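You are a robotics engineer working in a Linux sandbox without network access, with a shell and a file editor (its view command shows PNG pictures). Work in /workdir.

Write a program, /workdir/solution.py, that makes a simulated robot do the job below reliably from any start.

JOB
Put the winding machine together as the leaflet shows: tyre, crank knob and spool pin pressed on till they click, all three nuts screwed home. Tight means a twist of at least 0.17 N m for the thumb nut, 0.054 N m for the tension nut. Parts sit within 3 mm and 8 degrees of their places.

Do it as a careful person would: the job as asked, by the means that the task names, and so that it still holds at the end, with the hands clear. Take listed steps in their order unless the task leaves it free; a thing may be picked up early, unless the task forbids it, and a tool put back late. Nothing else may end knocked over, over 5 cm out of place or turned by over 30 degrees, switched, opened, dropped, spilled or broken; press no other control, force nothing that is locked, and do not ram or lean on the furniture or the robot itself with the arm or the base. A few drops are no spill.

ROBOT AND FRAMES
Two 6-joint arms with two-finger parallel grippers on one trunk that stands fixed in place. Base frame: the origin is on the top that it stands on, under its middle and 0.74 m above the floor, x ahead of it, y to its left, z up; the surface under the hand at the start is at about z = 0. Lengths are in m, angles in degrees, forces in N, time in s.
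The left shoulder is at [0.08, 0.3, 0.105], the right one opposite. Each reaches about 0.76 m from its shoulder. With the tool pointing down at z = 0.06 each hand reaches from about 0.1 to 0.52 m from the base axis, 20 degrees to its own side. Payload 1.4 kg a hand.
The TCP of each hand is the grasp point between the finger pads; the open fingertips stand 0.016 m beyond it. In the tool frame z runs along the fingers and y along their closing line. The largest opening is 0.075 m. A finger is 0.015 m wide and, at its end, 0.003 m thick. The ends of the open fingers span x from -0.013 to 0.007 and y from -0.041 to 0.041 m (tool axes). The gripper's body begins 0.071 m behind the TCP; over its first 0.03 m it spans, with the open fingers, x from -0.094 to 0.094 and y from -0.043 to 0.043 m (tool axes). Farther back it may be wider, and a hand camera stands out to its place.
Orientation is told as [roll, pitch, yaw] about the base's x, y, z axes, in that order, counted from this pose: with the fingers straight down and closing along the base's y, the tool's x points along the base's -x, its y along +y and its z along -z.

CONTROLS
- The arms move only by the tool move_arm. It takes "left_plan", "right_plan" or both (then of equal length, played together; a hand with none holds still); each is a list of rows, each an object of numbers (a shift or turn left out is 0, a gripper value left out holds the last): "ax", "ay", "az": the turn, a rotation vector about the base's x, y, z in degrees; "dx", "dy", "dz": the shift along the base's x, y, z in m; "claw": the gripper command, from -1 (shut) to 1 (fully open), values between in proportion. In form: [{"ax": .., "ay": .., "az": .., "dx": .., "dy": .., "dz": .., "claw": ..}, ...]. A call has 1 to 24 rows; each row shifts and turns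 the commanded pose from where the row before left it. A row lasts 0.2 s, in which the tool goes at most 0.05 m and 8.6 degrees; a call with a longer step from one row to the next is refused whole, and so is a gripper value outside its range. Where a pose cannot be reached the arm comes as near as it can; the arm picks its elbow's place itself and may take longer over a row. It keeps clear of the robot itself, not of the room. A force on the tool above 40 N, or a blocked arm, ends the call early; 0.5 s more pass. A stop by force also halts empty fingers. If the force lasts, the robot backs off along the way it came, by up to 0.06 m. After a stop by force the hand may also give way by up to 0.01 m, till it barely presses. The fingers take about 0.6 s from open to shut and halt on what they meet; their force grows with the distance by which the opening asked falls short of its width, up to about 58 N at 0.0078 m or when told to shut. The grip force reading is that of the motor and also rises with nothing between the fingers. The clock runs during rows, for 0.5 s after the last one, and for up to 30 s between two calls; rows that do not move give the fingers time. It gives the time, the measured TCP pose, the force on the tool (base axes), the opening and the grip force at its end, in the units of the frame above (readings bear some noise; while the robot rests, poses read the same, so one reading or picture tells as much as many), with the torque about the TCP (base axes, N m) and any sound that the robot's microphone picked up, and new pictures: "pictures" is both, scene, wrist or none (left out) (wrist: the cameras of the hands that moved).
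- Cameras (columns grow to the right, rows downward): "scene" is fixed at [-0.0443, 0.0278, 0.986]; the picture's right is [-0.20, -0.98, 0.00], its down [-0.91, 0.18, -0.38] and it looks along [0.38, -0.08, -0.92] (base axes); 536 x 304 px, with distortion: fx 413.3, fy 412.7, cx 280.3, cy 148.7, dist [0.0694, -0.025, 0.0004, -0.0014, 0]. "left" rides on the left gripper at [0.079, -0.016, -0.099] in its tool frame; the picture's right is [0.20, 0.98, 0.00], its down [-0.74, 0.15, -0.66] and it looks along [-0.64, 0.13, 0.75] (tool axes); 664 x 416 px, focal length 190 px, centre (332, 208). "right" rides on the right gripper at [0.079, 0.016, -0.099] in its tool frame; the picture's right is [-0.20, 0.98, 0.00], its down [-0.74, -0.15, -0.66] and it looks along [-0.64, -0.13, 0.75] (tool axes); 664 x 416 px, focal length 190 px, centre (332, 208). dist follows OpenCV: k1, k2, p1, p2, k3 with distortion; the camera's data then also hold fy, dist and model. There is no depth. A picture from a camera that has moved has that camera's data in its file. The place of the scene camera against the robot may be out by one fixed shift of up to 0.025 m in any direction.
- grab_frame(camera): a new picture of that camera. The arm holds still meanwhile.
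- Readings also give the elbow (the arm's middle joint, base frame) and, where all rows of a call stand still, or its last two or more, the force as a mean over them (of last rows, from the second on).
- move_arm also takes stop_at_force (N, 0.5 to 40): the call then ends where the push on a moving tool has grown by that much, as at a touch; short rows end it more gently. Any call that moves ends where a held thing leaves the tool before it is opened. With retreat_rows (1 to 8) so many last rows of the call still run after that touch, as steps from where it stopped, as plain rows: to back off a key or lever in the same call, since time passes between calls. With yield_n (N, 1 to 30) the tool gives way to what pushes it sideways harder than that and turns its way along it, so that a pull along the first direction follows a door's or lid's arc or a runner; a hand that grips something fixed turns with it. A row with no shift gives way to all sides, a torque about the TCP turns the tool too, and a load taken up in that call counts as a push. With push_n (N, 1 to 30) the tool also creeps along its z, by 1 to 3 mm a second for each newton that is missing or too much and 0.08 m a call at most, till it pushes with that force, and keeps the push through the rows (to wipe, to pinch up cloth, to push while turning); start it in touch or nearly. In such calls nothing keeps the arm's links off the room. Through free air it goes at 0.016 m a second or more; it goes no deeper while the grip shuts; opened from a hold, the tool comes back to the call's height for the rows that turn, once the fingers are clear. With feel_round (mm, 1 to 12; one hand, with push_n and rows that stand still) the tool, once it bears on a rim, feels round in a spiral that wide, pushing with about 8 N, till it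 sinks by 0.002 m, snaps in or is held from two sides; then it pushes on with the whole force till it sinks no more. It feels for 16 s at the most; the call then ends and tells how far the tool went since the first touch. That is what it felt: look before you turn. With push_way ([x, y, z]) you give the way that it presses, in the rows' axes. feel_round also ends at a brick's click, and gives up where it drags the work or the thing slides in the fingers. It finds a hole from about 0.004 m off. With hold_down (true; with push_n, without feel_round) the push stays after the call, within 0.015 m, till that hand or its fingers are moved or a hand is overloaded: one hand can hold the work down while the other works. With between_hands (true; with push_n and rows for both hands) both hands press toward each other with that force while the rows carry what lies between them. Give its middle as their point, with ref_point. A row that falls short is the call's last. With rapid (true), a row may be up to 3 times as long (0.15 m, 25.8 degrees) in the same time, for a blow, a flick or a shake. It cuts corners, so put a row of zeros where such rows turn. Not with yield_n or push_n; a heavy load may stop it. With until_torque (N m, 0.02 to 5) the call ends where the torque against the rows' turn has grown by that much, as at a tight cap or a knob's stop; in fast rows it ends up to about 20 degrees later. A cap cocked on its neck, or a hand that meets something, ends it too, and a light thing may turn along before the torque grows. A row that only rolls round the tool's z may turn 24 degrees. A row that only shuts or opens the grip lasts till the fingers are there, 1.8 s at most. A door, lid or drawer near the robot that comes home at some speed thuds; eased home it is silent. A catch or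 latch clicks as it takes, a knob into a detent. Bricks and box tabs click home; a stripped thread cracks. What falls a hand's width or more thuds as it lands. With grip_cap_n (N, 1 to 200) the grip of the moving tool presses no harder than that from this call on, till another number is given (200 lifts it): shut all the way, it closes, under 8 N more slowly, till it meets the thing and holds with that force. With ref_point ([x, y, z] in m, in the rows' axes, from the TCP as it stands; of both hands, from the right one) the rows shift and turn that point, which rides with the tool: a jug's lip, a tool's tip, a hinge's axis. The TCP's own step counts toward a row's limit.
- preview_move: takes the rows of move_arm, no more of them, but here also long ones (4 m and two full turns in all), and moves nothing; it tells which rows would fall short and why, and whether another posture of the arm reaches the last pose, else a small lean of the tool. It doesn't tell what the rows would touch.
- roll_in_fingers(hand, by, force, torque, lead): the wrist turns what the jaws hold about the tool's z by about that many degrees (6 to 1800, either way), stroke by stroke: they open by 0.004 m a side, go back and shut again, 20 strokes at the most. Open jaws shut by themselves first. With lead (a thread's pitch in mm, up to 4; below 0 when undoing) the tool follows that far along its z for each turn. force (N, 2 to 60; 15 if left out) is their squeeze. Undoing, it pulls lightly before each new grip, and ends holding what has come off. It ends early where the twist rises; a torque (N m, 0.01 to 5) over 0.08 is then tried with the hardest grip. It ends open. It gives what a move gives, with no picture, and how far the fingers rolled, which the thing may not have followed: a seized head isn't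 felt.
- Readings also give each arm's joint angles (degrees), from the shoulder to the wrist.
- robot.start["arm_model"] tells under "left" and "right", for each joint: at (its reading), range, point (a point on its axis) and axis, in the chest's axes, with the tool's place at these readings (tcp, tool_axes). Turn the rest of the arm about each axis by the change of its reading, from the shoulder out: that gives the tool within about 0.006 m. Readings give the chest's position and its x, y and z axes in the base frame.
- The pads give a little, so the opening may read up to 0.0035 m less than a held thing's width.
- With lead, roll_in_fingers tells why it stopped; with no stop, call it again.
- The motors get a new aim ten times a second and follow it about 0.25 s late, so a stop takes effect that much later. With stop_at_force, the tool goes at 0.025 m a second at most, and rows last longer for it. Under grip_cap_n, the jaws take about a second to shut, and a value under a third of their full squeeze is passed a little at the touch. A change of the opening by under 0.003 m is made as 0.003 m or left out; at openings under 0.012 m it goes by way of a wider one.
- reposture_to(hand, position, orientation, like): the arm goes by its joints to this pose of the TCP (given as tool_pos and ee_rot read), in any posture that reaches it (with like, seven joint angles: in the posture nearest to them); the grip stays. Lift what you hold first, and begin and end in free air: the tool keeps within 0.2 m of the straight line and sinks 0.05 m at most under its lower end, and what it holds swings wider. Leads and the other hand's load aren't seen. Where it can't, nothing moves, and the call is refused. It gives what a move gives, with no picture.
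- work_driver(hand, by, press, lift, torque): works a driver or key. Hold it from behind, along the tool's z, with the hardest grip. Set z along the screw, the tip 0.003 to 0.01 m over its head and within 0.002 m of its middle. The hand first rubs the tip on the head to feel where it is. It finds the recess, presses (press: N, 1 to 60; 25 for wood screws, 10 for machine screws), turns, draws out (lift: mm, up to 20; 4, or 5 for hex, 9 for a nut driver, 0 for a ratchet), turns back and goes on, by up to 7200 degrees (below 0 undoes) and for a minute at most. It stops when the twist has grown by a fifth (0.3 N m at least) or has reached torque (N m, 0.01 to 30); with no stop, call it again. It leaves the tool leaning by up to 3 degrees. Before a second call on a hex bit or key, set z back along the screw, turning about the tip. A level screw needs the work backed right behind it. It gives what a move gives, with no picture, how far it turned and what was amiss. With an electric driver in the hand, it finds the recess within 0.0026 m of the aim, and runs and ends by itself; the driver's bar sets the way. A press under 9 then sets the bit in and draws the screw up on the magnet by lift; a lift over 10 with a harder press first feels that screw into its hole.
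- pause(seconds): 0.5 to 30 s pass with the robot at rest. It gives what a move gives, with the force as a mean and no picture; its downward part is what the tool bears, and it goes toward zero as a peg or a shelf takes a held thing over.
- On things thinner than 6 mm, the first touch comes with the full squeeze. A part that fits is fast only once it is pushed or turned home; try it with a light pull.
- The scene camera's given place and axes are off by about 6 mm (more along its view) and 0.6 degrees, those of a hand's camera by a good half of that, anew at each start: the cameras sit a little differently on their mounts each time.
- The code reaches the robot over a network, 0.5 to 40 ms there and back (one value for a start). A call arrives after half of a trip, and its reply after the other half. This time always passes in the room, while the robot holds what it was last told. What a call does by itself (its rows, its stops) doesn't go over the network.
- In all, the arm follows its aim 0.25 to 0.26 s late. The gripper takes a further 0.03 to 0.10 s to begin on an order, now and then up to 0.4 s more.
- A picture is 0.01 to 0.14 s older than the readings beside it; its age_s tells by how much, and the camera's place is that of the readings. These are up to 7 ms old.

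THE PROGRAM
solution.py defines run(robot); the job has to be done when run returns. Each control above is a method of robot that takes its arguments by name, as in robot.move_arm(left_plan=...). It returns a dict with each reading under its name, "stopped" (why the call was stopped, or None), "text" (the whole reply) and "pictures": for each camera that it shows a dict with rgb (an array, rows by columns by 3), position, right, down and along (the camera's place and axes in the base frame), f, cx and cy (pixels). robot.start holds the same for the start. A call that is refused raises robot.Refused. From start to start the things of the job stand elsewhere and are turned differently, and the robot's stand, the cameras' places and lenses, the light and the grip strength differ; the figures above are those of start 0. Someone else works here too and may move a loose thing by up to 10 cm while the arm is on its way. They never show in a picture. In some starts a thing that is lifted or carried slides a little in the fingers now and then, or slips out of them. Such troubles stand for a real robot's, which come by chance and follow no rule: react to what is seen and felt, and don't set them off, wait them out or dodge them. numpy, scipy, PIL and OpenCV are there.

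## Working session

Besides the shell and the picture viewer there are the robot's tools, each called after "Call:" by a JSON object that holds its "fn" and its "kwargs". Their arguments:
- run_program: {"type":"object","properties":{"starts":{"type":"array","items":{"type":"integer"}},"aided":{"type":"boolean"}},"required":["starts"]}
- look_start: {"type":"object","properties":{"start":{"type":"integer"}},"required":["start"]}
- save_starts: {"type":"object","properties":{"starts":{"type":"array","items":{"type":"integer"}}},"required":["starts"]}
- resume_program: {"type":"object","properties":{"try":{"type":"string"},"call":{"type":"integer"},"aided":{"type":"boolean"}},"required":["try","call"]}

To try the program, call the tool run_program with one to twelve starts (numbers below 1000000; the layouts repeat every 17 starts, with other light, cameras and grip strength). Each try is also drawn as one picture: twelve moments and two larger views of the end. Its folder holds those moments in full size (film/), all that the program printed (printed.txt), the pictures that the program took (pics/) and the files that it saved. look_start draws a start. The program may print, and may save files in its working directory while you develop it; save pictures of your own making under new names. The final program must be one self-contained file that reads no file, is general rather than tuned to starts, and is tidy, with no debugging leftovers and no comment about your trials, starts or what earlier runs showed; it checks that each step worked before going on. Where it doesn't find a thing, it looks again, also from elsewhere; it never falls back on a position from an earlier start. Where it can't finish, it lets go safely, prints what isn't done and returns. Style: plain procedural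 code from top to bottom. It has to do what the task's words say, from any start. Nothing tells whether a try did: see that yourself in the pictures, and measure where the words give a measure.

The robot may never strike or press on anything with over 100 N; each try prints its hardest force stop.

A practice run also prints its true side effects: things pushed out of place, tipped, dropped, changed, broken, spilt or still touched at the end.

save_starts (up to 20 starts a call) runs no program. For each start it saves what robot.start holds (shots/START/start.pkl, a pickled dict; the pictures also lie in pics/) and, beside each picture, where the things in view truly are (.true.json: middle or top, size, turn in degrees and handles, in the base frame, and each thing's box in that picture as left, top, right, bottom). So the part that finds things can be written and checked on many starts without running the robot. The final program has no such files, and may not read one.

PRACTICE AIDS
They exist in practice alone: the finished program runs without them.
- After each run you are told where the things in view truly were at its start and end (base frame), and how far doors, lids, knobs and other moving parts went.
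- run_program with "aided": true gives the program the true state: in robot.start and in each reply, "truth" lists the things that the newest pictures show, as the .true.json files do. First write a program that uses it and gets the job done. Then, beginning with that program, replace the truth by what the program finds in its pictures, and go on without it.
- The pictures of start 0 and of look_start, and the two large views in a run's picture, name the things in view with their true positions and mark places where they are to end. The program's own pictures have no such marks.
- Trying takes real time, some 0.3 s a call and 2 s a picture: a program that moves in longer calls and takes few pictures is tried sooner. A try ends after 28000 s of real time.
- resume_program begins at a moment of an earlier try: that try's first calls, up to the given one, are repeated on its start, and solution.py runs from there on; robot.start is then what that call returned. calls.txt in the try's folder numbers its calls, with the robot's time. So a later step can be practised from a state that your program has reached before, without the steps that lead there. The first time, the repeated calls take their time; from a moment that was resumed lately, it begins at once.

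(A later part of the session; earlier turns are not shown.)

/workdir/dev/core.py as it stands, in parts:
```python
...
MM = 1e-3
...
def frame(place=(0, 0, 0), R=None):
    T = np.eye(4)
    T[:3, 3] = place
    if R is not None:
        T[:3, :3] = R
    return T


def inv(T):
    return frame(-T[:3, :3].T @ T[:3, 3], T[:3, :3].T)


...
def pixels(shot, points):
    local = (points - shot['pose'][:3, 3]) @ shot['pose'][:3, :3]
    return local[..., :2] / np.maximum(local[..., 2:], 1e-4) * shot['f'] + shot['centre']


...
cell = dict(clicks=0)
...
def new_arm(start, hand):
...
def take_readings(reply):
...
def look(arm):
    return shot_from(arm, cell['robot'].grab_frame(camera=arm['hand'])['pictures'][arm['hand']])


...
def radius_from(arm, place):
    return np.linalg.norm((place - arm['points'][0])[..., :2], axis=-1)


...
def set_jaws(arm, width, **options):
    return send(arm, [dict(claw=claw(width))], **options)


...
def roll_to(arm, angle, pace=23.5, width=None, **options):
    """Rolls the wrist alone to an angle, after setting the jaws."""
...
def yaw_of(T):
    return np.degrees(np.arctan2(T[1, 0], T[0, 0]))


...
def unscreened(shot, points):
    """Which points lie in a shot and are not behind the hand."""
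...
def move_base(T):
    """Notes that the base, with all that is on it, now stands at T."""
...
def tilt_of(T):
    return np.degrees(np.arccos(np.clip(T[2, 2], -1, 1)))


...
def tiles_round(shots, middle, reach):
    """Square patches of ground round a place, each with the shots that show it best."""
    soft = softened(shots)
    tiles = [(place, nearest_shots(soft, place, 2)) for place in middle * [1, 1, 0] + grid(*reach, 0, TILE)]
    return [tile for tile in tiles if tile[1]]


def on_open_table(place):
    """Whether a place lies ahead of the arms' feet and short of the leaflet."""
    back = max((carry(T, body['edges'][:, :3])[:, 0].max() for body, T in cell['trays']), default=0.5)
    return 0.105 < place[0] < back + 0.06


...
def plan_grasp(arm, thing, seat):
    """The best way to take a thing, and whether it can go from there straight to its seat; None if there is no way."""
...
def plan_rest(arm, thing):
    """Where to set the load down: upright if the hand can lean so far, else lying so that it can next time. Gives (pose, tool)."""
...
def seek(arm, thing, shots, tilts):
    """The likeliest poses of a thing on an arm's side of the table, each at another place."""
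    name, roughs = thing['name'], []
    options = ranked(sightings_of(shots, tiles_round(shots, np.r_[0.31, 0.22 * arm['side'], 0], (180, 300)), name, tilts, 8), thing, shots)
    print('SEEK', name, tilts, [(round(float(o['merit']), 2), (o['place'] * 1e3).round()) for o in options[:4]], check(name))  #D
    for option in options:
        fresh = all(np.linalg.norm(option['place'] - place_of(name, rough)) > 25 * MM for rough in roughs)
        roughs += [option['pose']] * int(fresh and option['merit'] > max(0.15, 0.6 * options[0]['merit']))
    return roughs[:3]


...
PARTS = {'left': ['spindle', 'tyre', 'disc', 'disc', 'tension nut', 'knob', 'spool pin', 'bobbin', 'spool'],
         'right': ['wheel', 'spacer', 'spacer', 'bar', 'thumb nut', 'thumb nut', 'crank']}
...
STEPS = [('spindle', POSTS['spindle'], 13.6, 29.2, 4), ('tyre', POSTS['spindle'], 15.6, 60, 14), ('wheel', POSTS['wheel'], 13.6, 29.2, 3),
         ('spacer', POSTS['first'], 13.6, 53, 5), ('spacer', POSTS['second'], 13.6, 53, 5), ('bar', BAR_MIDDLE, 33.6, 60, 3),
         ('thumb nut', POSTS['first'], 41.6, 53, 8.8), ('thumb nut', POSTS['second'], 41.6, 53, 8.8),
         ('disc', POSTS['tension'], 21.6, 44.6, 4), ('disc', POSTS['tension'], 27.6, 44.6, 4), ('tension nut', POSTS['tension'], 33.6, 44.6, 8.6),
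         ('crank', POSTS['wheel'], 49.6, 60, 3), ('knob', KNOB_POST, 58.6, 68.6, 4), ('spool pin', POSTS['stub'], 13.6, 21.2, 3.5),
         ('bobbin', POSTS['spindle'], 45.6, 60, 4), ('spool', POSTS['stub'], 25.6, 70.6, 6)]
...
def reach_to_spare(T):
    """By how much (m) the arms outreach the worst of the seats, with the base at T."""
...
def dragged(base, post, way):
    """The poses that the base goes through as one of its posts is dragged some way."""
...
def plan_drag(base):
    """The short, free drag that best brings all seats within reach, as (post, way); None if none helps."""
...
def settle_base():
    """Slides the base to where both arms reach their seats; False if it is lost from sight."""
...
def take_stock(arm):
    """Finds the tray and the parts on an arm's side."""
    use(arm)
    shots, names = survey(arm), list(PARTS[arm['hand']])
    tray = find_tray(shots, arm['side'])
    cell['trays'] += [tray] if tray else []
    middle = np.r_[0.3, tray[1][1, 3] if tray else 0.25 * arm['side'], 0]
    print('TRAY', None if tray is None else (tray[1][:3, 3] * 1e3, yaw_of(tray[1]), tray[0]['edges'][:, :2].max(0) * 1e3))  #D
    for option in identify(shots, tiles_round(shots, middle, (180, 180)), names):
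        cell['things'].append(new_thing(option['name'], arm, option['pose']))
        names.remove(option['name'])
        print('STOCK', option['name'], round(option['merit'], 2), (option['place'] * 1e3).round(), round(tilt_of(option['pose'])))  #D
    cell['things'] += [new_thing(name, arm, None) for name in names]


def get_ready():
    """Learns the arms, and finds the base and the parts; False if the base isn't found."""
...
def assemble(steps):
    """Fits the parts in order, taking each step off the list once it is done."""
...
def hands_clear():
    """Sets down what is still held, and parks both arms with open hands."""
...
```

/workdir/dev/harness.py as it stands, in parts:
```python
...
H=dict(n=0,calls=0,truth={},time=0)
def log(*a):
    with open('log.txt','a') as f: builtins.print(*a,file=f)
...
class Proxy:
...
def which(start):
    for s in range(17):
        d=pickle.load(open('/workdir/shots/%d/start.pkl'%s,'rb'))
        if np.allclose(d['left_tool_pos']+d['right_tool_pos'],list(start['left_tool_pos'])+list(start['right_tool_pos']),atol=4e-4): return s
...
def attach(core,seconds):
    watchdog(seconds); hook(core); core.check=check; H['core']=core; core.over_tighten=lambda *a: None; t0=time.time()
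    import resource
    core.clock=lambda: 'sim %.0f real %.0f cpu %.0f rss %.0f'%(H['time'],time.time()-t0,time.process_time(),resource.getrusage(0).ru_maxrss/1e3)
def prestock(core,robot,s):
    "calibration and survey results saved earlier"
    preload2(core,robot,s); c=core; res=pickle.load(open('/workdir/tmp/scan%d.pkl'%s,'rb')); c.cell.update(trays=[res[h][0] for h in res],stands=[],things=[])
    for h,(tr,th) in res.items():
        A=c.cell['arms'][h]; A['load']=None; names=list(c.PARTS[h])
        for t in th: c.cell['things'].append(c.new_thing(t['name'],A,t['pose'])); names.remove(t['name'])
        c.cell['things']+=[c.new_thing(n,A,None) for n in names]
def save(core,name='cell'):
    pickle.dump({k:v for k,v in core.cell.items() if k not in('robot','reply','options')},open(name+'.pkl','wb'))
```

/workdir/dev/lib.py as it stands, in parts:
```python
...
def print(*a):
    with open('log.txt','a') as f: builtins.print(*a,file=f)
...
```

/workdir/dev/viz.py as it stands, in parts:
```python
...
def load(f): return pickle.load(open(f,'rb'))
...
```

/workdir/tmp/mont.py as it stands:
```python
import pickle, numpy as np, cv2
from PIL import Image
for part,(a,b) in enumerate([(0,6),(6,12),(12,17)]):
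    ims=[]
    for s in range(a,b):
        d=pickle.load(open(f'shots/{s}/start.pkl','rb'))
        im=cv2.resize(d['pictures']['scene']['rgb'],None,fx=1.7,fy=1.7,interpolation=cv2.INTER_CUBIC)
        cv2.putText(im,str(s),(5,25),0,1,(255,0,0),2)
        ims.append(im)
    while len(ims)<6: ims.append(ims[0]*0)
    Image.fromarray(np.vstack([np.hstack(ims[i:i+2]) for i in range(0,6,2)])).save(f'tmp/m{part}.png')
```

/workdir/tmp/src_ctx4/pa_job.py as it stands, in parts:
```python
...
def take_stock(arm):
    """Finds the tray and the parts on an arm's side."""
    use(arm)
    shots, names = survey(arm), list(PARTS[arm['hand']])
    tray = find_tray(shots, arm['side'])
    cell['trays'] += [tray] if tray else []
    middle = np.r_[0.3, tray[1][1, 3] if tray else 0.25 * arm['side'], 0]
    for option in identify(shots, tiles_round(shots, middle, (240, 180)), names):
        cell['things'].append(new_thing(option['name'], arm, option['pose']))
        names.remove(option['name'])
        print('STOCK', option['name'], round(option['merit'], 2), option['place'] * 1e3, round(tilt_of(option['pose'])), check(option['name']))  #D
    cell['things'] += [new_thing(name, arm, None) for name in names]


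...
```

```bash
cd /workdir; cat > tmp/u1.py <<'EOF'
import sys; sys.path.insert(0,'/workdir/dev')
from harness import *
import core; from core import *
core.check=check
class Fake:
    def preview_move(s,**k): return {}
for s in map(int,sys.argv[1:]):
    f=Fake(); f.start=pickle.load(open('/workdir/shots/%d/start.pkl'%s,'rb')); H['truth']={}; prestock(core,f,s); t0=time.time()
    print('==',s,'spare %.0f'%(reach_to_spare(cell['places'][-1])*1e3), cell['places'][-1][:2,3]*1e3, round(yaw_of(cell['places'][-1])))
    for _ in range(4):
        d=plan_drag(cell['places'][-1]) if reach_to_spare(cell['places'][-1])<15*MM else None
        if d is None: break
        move_base(dragged(cell['places'][-1],*d)[-1])
    print('  final spare %.0f  %.1fs'%(reach_to_spare(cell['places'][-1])*1e3,time.time()-t0),end=' ')
    for name,post,h,e,d in STEPS:
      for t in cell['things']:
        if t['name']==name and t['pose'] is not None and 'd' not in t:
            t['d']=1; t0=time.time(); A=t['arm']; w=plan_grasp(A,t,cell['places'][-1]@frame(np.r_[post,h]*MM))
            if w is None: print(name,'NONE t%.0f r%.2f'%(tilt_of(t['pose']),radius_from(A,t['pose'][:3,3])),end=' | '); break
            if not w['direct'] or w['room']<3:
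                print(name,'t%.0f l%d room%.1f'%(tilt_of(t['pose']),w['lean'],w['room']),end=' ')
                if not w['direct']:
                    t['held']=inv(w['tool'])@w['pose']; t['pose']=None; A['width']=0.016; r=plan_rest(A,t); print('->',None if r is None else round(tilt_of(r[0])),end=' ')
                print('%.1fs'%(time.time()-t0),end=' | ')
            t['pose']=None; break
    print(flush=True)
EOF
sleep 170; cat tmp/t2a.txt tmp/t2b.txt
```

```text
0 l 11s  spine 46/19 | tyree 81/27 | discc 51/47 | discc 50/47 | tenst 75/41 | knobb 43/17 T81~89 | spoon 70/31 ?98 | bobbn 69/36 | spool 67/26
0 r 13s  wheel 65/9 | spacr 76/39 | spacr 66/39 | barr 79/0 | thumt 69/27 | thumt 56/27 | crank 66/14
1 l 14s MISSING tyree 76/29 | discc 55/45 | discc 53/45 | tenst 71/32 | knobb 37/24 T71~89 | spoon 73/35 ?107 | bobbn 56/59 | spool 68/17
1 r 12s  wheel 66/10 | spacr 83/43 | spacr 79/43 | barr 85/0 | thumt 73/13 | thumt 47/13 | crank 72/19
2 l 13s  spine 48/20 | tyree 74/33 | discc 56/45 | discc 53/45 | tenst 79/38 | knobb 40/24 | spoon 67/29 | bobbn 62/65 | spool 75/21
2 r 13s  wheel 52/21 OFF12 | spacr 72/41 OFF11 | spacr 43/41 OFF13 T63~90 | barr 68/0 OFF16 | thumt 75/12 OFF9 | thumt 78/12 OFF10 | crank 71/15 OFF8
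3 l 12s MISSING tyree 73/30 | discc 44/41 | discc 44/41 | tenst 80/42 | knobb 54/9 | spoon 67/43 | bobbn 72/68 | spool 68/22
3 r 13s  wheel 58/14 | spacr 69/29 | spacr 75/29 | barr 52/0 OFF10 | thumt 39/9 | thumt 68/9 | crank 54/10
4 l 13s  spine 44/19 | tyree 75/40 | discc 51/42 | discc 48/42 | tenst 76/43 | knobb 36/22 | spoon 66/30 | bobbn 70/62 | spool 75/19
4 r 13s  wheel 62/13 | spacr 73/41 | spacr 61/41 | barr 72/47 | thumt 76/16 | thumt 62/16 | crank 52/14
5 l 13s  spine 48/21 | tyree 82/32 | discc 44/43 | discc 46/43 | tenst 84/26 | knobb 49/21 | spoon 69/33 ?99 | bobbn 65/69 | spool 59/35
5 r 14s  wheel 63/12 | spacr 86/40 | spacr 82/40 | barr 82/0 | thumt 80/6 | thumt 58/6 | crank 79/15
6 l 13s  spine 43/28 | tyree 84/32 | discc 52/44 | discc 51/44 | tenst 79/40 | knobb 22/21 OFF448 T95~89 | spoon 71/37 ?100 | bobbn 73/63 | spool 75/34
6 r 13s  wheel 64/11 | spacr 80/35 | spacr 66/35 | barr 66/0 | thumt 72/8 | thumt 60/8 | crank 63/18
7 l 12s  spine 53/20 | tyree 80/32 | discc 50/42 | discc 52/42 | tenst 84/27 | knobb 58/25 | spoon 71/34 ?99 | bobbn 69/68 | spool 74/35
7 r 14s  wheel 69/14 | spacr 76/48 | spacr 67/48 | barr 89/0 | thumt 75/17 | thumt 73/17 | crank 76/16
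8 l 12s  spine 47/19 | tyree 72/33 | discc 49/42 | discc 44/42 | tenst 72/21 | knobb 47/26 | spoon 68/33 ?99 | bobbn 62/65 | spool 67/19
8 r 13s  wheel 70/13 | spacr 82/40 | spacr 78/40 | barr 82/0 | thumt 78/13 | thumt 73/13 | crank 80/15
9 l 12s  spine 45/22 | tyree 81/30 | discc 53/42 | discc 39/42 | tenst 71/39 | knobb 52/25 T81~89 | spoon 74/45 ?99 | bobbn 70/59 | spool 75/35
9 r 13s  wheel 60/10 | spacr 71/37 | spacr 75/37 | barr 87/0 | thumt 74/12 | thumt 72/12 | crank 63/17
10 l 16s  spine 60/22 | tyree 81/33 | discc 47/49 | discc 53/49 | tenst 79/41 | knobb 38/26 | spoon 70/40 ?96 | bobbn 71/67 | spool 71/31
10 r 12s  wheel 43/14 | spacr 63/37 | spacr 42/37 | barr 49/0 | thumt 49/2 | thumt 18/2 T32~0 | crank 47/14
11 l 13s  spine 49/18 | tyree 62/32 | discc 49/38 | discc 49/38 | tenst 79/35 | knobb 38/12 | spoon 70/34 ?99 | bobbn 36/45 | spool 64/46
11 r 13s  wheel 68/10 | spacr 84/26 | spacr 49/26 | barr 86/0 | thumt 40/14 | thumt 77/14 | crank 40/11
12 l 13s  spine 52/24 | tyree 81/18 | discc 48/44 | discc 44/44 | tenst 50/41 T0~49 | knobb 50/16 | spoon 62/37 | bobbn 69/42 | spool 73/20
12 r 14s  wheel 69/16 | spacr 66/49 | spacr 81/49 | barr 81/0 | thumt 77/11 | thumt 70/11 | crank 71/19
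13 l 12s  spine 43/21 | tyree 61/28 | discc 43/40 | discc 48/40 | tenst 75/45 | knobb 54/25 | spoon 69/36 | bobbn 62/57 | spool 69/20
13 r 12s  wheel 63/8 | spacr 76/38 | spacr 58/38 | barr 62/0 OFF7 | thumt 69/6 | thumt 74/6 | crank 74/15
14 l 14s MISSING spine 51/25 | discc 46/44 | discc 37/44 | tenst 80/17 | knobb 37/23 | spoon 62/37 | bobbn 67/64 | spool 69/16
14 r 13s  wheel 67/13 | spacr 81/38 | spacr 57/38 | barr 100/0 | thumt 79/7 | thumt 79/7 | crank 73/21
15 l 12s  spine 34/19 | tyree 54/11 | discc 39/46 | discc 23/46 OFF117 | tenst 35/40 T38~26 | knobb 38/24 | spoon 66/35 | bobbn 66/37 | spool 55/19
15 r 13s  wheel 57/11 | spacr 64/41 | spacr 45/41 | barr 59/0 OFF8 | thumt 63/9 | thumt 72/9 | crank 52/16
```

```bash
cd /workdir; cat > tmp/u2.py <<'EOF'
import pickle,glob,numpy as np
np.set_printoptions(precision=0,suppress=True)
for s in range(17):
    d=sorted(glob.glob('/workdir/runs/01[345]_start%d'%s))[-1]
    arms,places,truth=pickle.load(open(d+'/cell.pkl','rb'))
    out=[]
    for k,v in truth.items():
        for t in v:
            c=np.array(t['centre'])*1e3
            if c[0]<150 or c[0]>450 or abs(c[1])>420: out.append('%s %s'%(k,c))
    print(s,out)
EOF
python tmp/u2.py; python tmp/u1.py 0 1 2 3 4 5 6 7 8 9 10 11 12 13 14 15 16
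```

```text
0 ['spacer [ 492. -346.    8.]']
1 ['winder spindle [136. 261.  23.]', 'thumb nut [ 472. -257.    9.]', 'tension nut [456. 246.  13.]']
2 ['winder spindle [193. 433.  23.]', 'spacer [ 452. -281.    8.]', 'winder spool [425. 426.  28.]']
3 ['yellow t-shirt [341. 607.  32.]']
4 ['winder spindle [304. 426.  29.]', 'tension nut [453. 301.  13.]']
5 ['rubber tyre [140. 257.   5.]']
6 ['thumb nut [ 474. -283.    7.]']
7 []
8 []
9 ['steel bobbin [139. 244.   6.]', 'winder spool [454. 324.  28.]', 'rubber tyre [136. 199.   5.]']
10 []
11 ['rubber tyre [114. 194.   5.]']
12 ['winder spool [431. 427.  28.]', 'tension nut [479. 290.  10.]']
13 ['yellow t-shirt [341. 507.  32.]']
14 ['spacer [ 174. -433.   16.]', 'rubber tyre [ 84. 155.   5.]', 'crank knob [139. 119.   8.]', 'yellow t-shirt [291. 457.  32.]', 'winder leaflet [581. -82. 133.]']
15 ['spacer [ 476. -314.   10.]', 'crank knob [135. 170.   8.]', 'tension nut [478. 215.   9.]']
16 ['spacer [ 473. -369.   10.]', 'tension nut [458. 191.  13.]']
== 0 spare -3 [288.7  -4. ] 169
DRAG (-71.9, -22) [-45.   0.   0.] [-44.8  -2.    0.    0.    0.    1.5] spare -3.431631943191571 20.584242318358147 28.015047628805384
  final spare 21  0.7s spacer t92 l-55 room4.5 -> 12 0.3s | knob t81 l45 room4.5 -> 0 0.1s | spool pin t98 l100 room4.5 -> 99 0.1s | 
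== 1 spare -35 [328.1  21.2] 154
DRAG (-25.5, -22) [-75. -15.   0.] [-74.8 -15.6   0.    0.    0.    1. ] spare -35.21761418414193 25.280371803497015 31.99743466918266
  final spare 25  0.7s thumb nut t13 l25 room4.5 -> 0 0.1s | crank t0 l0 room4.5 -> 0 0.1s | knob t71 l45 room4.5 -> 0 0.1s | spool pin t107 l125 room0.9 -> 99 0.2s | 
== 2 spare -145 [357.7 112.4] -107
DRAG (-25.5, -22) [-165.  -30.    0.] [-151.5  -20.4    0.     0.     0.    28.3] spare -145.27529406551687 -45.21303639594998 15.757288732984264
DRAG (-71.9, -22) [-45. -30.   0.] [-28.  -18.2   0.    0.    0.   15.7] spare -45.21303639594998 -6.69571231382765 16.241286427655393
  final spare -7  3.3s spacer t63 l-45 room4.5 -> 8 0.2s | bar t0 l0 room3.2 -> 12 0.6s | crank t0 l0 room4.5 -> 0 0.1s | knob t93 l-55 room4.5 -> 8 0.1s | spool pin t100 l-65 room4.4 -> 12 0.2s | 
== 3 spare -81 [347.7  78.6] -5
DRAG (26.1, -22) [-105.  -30.    0.] [-95.7 -23.1   0.    0.    0.  -19.4] spare -80.76091575432787 26.487547689429736 20.58915362709686
  final spare 26  0.7s bar NONE t0 r0.40 | thumb nut t0 l40 room4.5 -> 0 0.3s | thumb nut t0 l-30 room0.8 -> 0 0.7s | knob t87 l85 room4.5 -> 90 0.1s | spool pin t99 l100 room4.5 -> 99 0.1s | 
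== 4 spare -154 [372.4 110.5] -178
DRAG (-71.9, -22) [-165.  -60.    0.] [-165.4  -58.7    0.     0.     0.    -1. ] spare -153.85603051702634 -8.00240231536148 23.22953389947566
  final spare -8  2.4s spacer t0 l40 room4.5 -> 0 0.8s | tension nut t0 l35 room4.5 -> 4 0.5s | crank t0 l0 room3.8 -> 0 0.7s | knob t87 l55 room4.5 -> 8 0.1s | spool pin t99 l-60 room4.5 -> 8 0.1s | spool t0 l-5 room-0.6 -> 0 0.7s | 
== 5 spare -29 [277.6  -5. ] 1
DRAG (-25.5, -22) [-45.  60.   0.] [-40.1  53.2   0.    0.    0.  -14.1] spare -29.26643409975699 28.147678037629355 27.455205934916112
  final spare 28  0.6s knob t91 l90 room4.5 -> 90 0.1s | spool pin t99 l100 room4.5 -> 99 0.1s | 
== 6 spare -94 [376.2  28.4] 17
DRAG (-71.9, -22) [-150.   60.    0.] [-135.9   22.9    0.     0.     0.   -30.5] spare -93.56669554245012 25.241035158415915 13.868518774313236
  final spare 25  0.7s bar t0 l0 room2.5 0.0s | knob NONE t95 r0.52 | spool pin t100 l100 room4.5 -> 99 0.1s | 
== 7 spare -17 [290.3 -22. ] -177
DRAG (26.1, -22) [-45.  15.   0.] [-44.1  16.3   0.    0.    0.    2.7] spare -16.5557156540897 13.76774005755188 26.89561927801243
  final spare 14  2.3s thumb nut t0 l-30 room0.6 -> 0 0.7s | thumb nut t0 l40 room4.0 -> 0 0.5s | knob t89 l55 room4.5 -> 8 0.1s | spool pin t99 l100 room2.5 -> 99 0.3s | 
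== 8 spare -35 [282.5  19.7] -122
DRAG (-71.9, -22) [-150.    0.    0.] [-95.    2.3   0.    0.    0.   42.7] spare -34.73645275820564 26.71937053271911 15.22882473544443
  final spare 27  0.6s knob t93 l-55 room4.5 -> 8 0.1s | spool pin t99 l90 room4.5 -> 99 0.1s | 
== 9 spare -1 [293.6  13.2] 150
DRAG (-25.5, -22) [-45.   0.   0.] [-44.8  -1.    0.    0.    0.    1.8] spare -0.819160699535193 28.88666087062547 17.43984196106921
  final spare 29  0.6s tension nut t0 l0 room1.8 0.5s | crank t0 l0 room3.8 -> 0 0.7s | knob t81 l80 room4.5 -> 90 0.1s | spool pin t99 l-55 room4.5 -> 4 0.1s | spool t0 l0 room2.5 0.2s | 
== 10 spare -102 [284.4 133.9] 11
DRAG (82, -22) [ -75. -105.    0.] [-57.4 -54.9   0.    0.    0.  -36.3] spare -101.55495818799787 24.954287892489603 18.067834926493692
  final spare 25  0.7s bar t0 l0 room2.5 0.0s | thumb nut t32 l-5 room3.2 -> 0 0.5s | knob t91 l-50 room3.2 -> 0 0.1s | spool pin t96 l120 room1.4 -> 99 0.2s | 
== 11 spare -51 [333.9   5.2] 22
DRAG (-71.9, -22) [-105.   75.    0.] [-86.7  37.1   0.    0.    0.  -32.3] spare -51.34556055160133 21.94224832633507 26.562133026191052
  final spare 22  0.7s spacer t88 l90 room4.5 -> 90 0.2s | crank t0 l0 room3.8 -> 0 0.7s | knob t94 l-50 room4.5 -> 4 0.2s | spool pin t99 l100 room4.5 -> 99 0.1s | 
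== 12 spare -90 [291.7  97.1] -93
DRAG (-71.9, -22) [-165.  -15.    0.] [-118.8   13.     0.     0.     0.    41.9] spare -90.41915285351621 -28.953263558567755 17.371301514065948
DRAG (26.1, -22) [  0. -30.   0.] [ -0.1 -30.    0.    0.    0.    0.1] spare -28.953263558567755 1.0011767912485037 17.264563746744482
  final spare 1  3.3s spacer t0 l0 room2.6 0.3s | tension nut t0 l10 room4.5 -> 0 0.1s | knob t84 l45 room4.5 -> 0 0.1s | spool pin t98 l100 room4.5 -> 99 0.1s | 
== 13 spare -58 [335.6 -38.1] 158
DRAG (26.1, -22) [-105.   30.    0.] [-98.3  34.4   0.    0.    0.   13.5] spare -58.189834324513136 22.42455761983245 25.472346456295327
  final spare 22  0.7s bar t0 l0 room2.1 0.0s | knob t93 l55 room-1.9 -> 8 0.3s | spool pin t101 l100 room4.5 -> 99 0.1s | spool t0 l40 room1.0 -> 0 0.6s | 
== 14 spare -86 [234.  -87.5] -27
DRAG (82, -22) [30. 90.  0.] [ 9.6 55.1  0.   0.   0.  27.4] spare -85.57295153956335 -30.925705374547196 16.269900704533878
DRAG (-25.5, -22) [-45.   0.   0.] [-43.   -2.5   0.    0.    0.   -5.4] spare -30.925705374547196 -14.01880182645787 14.661305067250774
  final spare -14  3.2s knob t87 l-55 room4.5 -> 12 0.2s | spool pin t91 l-50 room4.5 -> 8 0.1s | 
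== 15 spare -126 [377.7 -36.6] -24
DRAG (-25.5, -22) [-165.   30.    0.] [-163.5   23.2    0.     0.     0.   -11.8] spare -125.93469977045274 -12.118020990195488 14.430835173201247
DRAG (82, -22) [30. 45.  0.] [13.7 28.1  0.   0.   0.  15.8] spare -12.118020990195488 8.193493717637889 16.765459894349092
  final spare 8  3.2s spacer t0 l15 room3.0 -> 0 0.4s | bar NONE t0 r0.38 | tension nut t38 l-10 room-0.2 -> 0 0.2s | crank t0 l0 room3.8 -> 0 0.7s | knob t85 l-55 room4.5 -> 8 0.2s | spool pin t97 l-60 room4.5 -> 8 0.2s | 
== 16 spare -51 [297.6 -18.4] 4
DRAG (-25.5, -22) [-60.  75.   0.] [-53.6  66.5   0.    0.    0.  -18.1] spare -51.03834630631815 25.92035596437603 33.95212495184227
  final spare 26  0.7s spacer t0 l45 room4.3 -> 0 1.0s | tension nut t0 l0 room2.4 0.3s | knob t88 l-45 room4.4 -> 8 0.1s | spool pin t99 l100 room4.5 -> 99 0.1s | 
```

```bash
cd /workdir; cat dev/mont.py; cat > tmp/u3.py <<'EOF'
import sys; sys.path.insert(0,'/workdir/dev')
from data import *
rows=[]
for s,name in((1,'spindle'),(3,'spindle'),(14,'tyre'),(6,'knob')):
    shots,T,M=load(s,'left'); p=T[name][0]['own'] if name in T else None; print(s,len(shots),p*1e3 if p is not None else None)
    if p is None: continue
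    ns=sorted(shots,key=lambda sh:-unscreened(sh,p[None]).mean()/np.linalg.norm(p-sh['pose'][:3,3]))[:2]
    ims=[]
    for sh in ns:
        im=sh['image'].copy(); u=pixels(sh,p); cv2.circle(im,(int(u[0]),int(u[1])),30,(255,0,0),1); ims.append(im)
    rows.append(np.hstack(ims))
cv2.imwrite('tmp/a.png',np.vstack(rows)[...,::-1])
EOF
python tmp/u3.py
```

```text
import sys;sys.path.insert(0,'/workdir/dev')
from viz import *
# usage: mont.py run cols half k n1 n2 ...   crops round the fingertips
d=sys.argv[1]; cols,half,k=int(sys.argv[2]),int(sys.argv[3]),float(sys.argv[4]); ims=[];lab=[]
for n in sys.argv[5:]:
    dd=d
    if ':' in n: dd,n=n.split(':')
    im=cv2.imread('/workdir/runs/%s/sh/%03d.png'%(dd,int(n)))[::-1,::-1,::-1]
    if half: im=im[max(0,228-half):228+half,332-half:332+half]
    ims.append(cv2.resize(im,None,fx=k,fy=k,interpolation=cv2.INTER_CUBIC)); lab.append(n)
sheet(ims,cols,'/workdir/tmp/a.png',lab)
1 12 [126.2 262.2  23. ]
3 14 [149.4 263.1  23. ]
14 12 [ 73.9 153.2   5. ]
6 12 [147.6 322.4   8. ]
```

View /workdir/tmp/a.png

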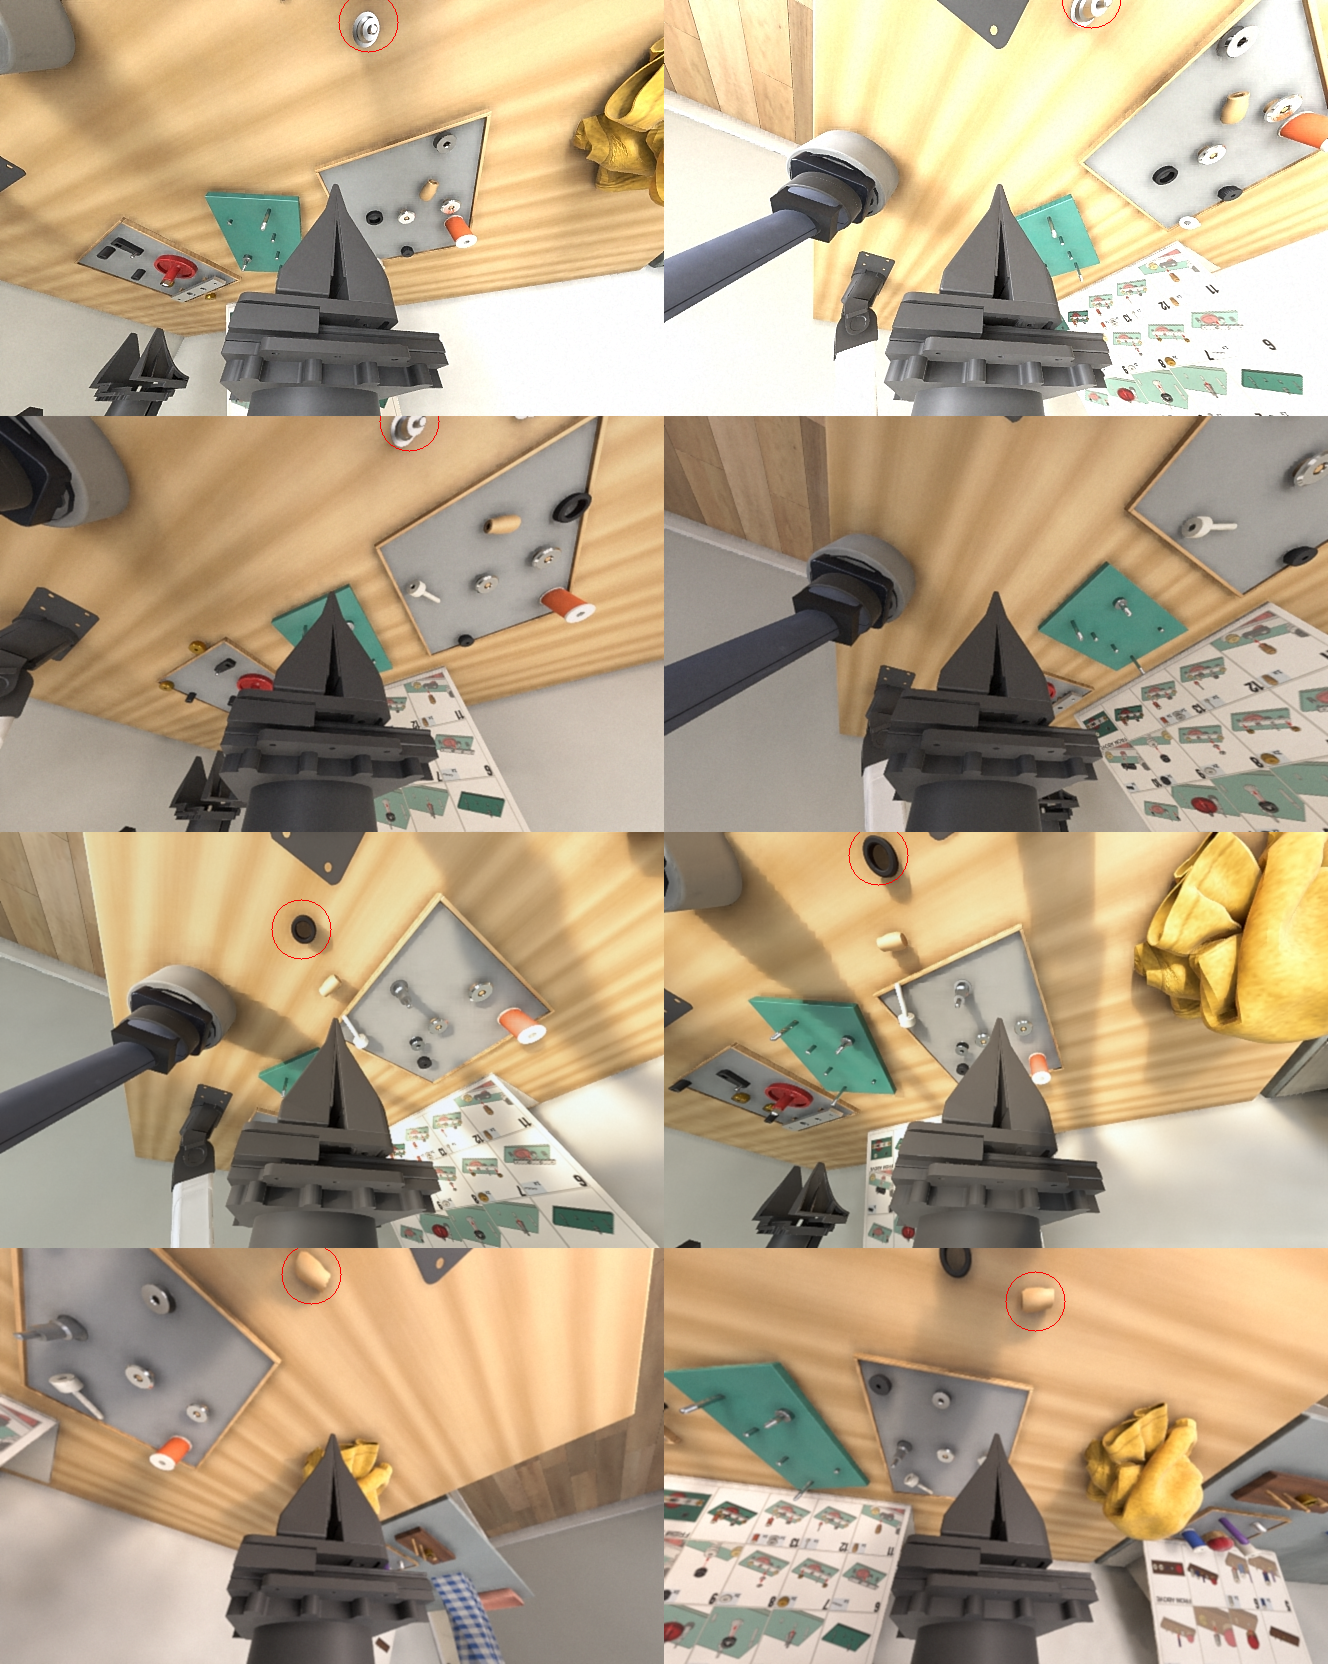

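```bash
cd /workdir; python - <<'EOF'
import re
p='src/p7_find.py'; s=open(p).read()
s=s.replace('''    """Whether a place lies ahead of the arms' feet and short of the leaflet."""''','''    """Whether a place lies ahead of the robot's feet and short of the leaflet."""''')
s=s.replace('''    return 0.105 < place[0] < back + 0.06''','''    feet = min(radius_from(arm, place) for arm in cell['arms'].values())
    return 0.05 < place[0] < back + 0.06 and feet > 0.065 and np.linalg.norm(place) > 0.1''')
open(p,'w').write(s)
p='src/pa_job.py'; s=open(p).read()
s=s.replace("middle = np.r_[0.3, tray","middle = np.r_[0.28, tray").replace("tiles_round(shots, middle, (180, 180))","tiles_round(shots, middle, (240, 180))")
open(p,'w').write(s)
p='src/p9_handle.py'; s=open(p).read()
s=s.replace("np.r_[0.31, 0.22 * arm['side'], 0], (180, 300)","np.r_[0.28, 0.22 * arm['side'], 0], (240, 300)")
open(p,'w').write(s)
EOF
python dev/build.py; grep -n "def radius_from" dev/core.py
cat > solution.py <<'EOF'
import sys; sys.path.insert(0,'/workdir/dev')
from harness import *
import core; attach(core,1000)
from core import *
PLAN={0:[0,1,2,3,4,5],5:[3,4,5,6,7],9:[8,9,10,13,15],7:[2,11,12],8:[13,15,0,14],16:[3,4,5,6,7],2:[13,15,8,9,10],4:[2,11,12,10],1:[0,1,14],14:[0,1,2],3:[3,4,5,6],13:[2,11,12]}
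done=set()
def over(arm,name):
    if name in done: return
    done.add(name); log('OVERTIGHTEN',name,'j6',np.degrees(arm['q'][5]))
    for k in range(3):
        set_jaws(arm,0,grip_cap_n=200)
        for i in range(8):
            r=roll_to(arm,np.degrees(arm['q'][5])-9,3)
            if np.degrees(arm['q'][5])<-100: break
        log('  ot',r['text'][-200:].replace('\n',' ')[:0])
        if np.degrees(arm['q'][5])<-100: break
def run(robot):
    s=which(robot.start); robot=Proxy(robot)
    if s in(5,9): core.over_tighten=over
    try:
        if s in(1,14):
            cell.update(robot=robot, places=[], trays=[], stands=[], things=[], arms={hand: new_arm(robot.start, hand) for hand in PARTS})
            take_readings(robot.start); get_ready()
        else: prestock(core,robot,s)
        log('READY',core.clock()); settle_base(); log('SETTLED',core.clock())
        for k in PLAN[s]:
            steps=[STEPS[k]]; assemble(steps)
            if steps: log('FAILED',steps); hands_clear()
            if H['time']>480: break
        hands_clear(); look(cell['arms']['left']); log('END',core.clock())
    except Exception: log(traceback.format_exc())
    save(core)
EOF
```

```text
693:def radius_from(arm, place):
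```

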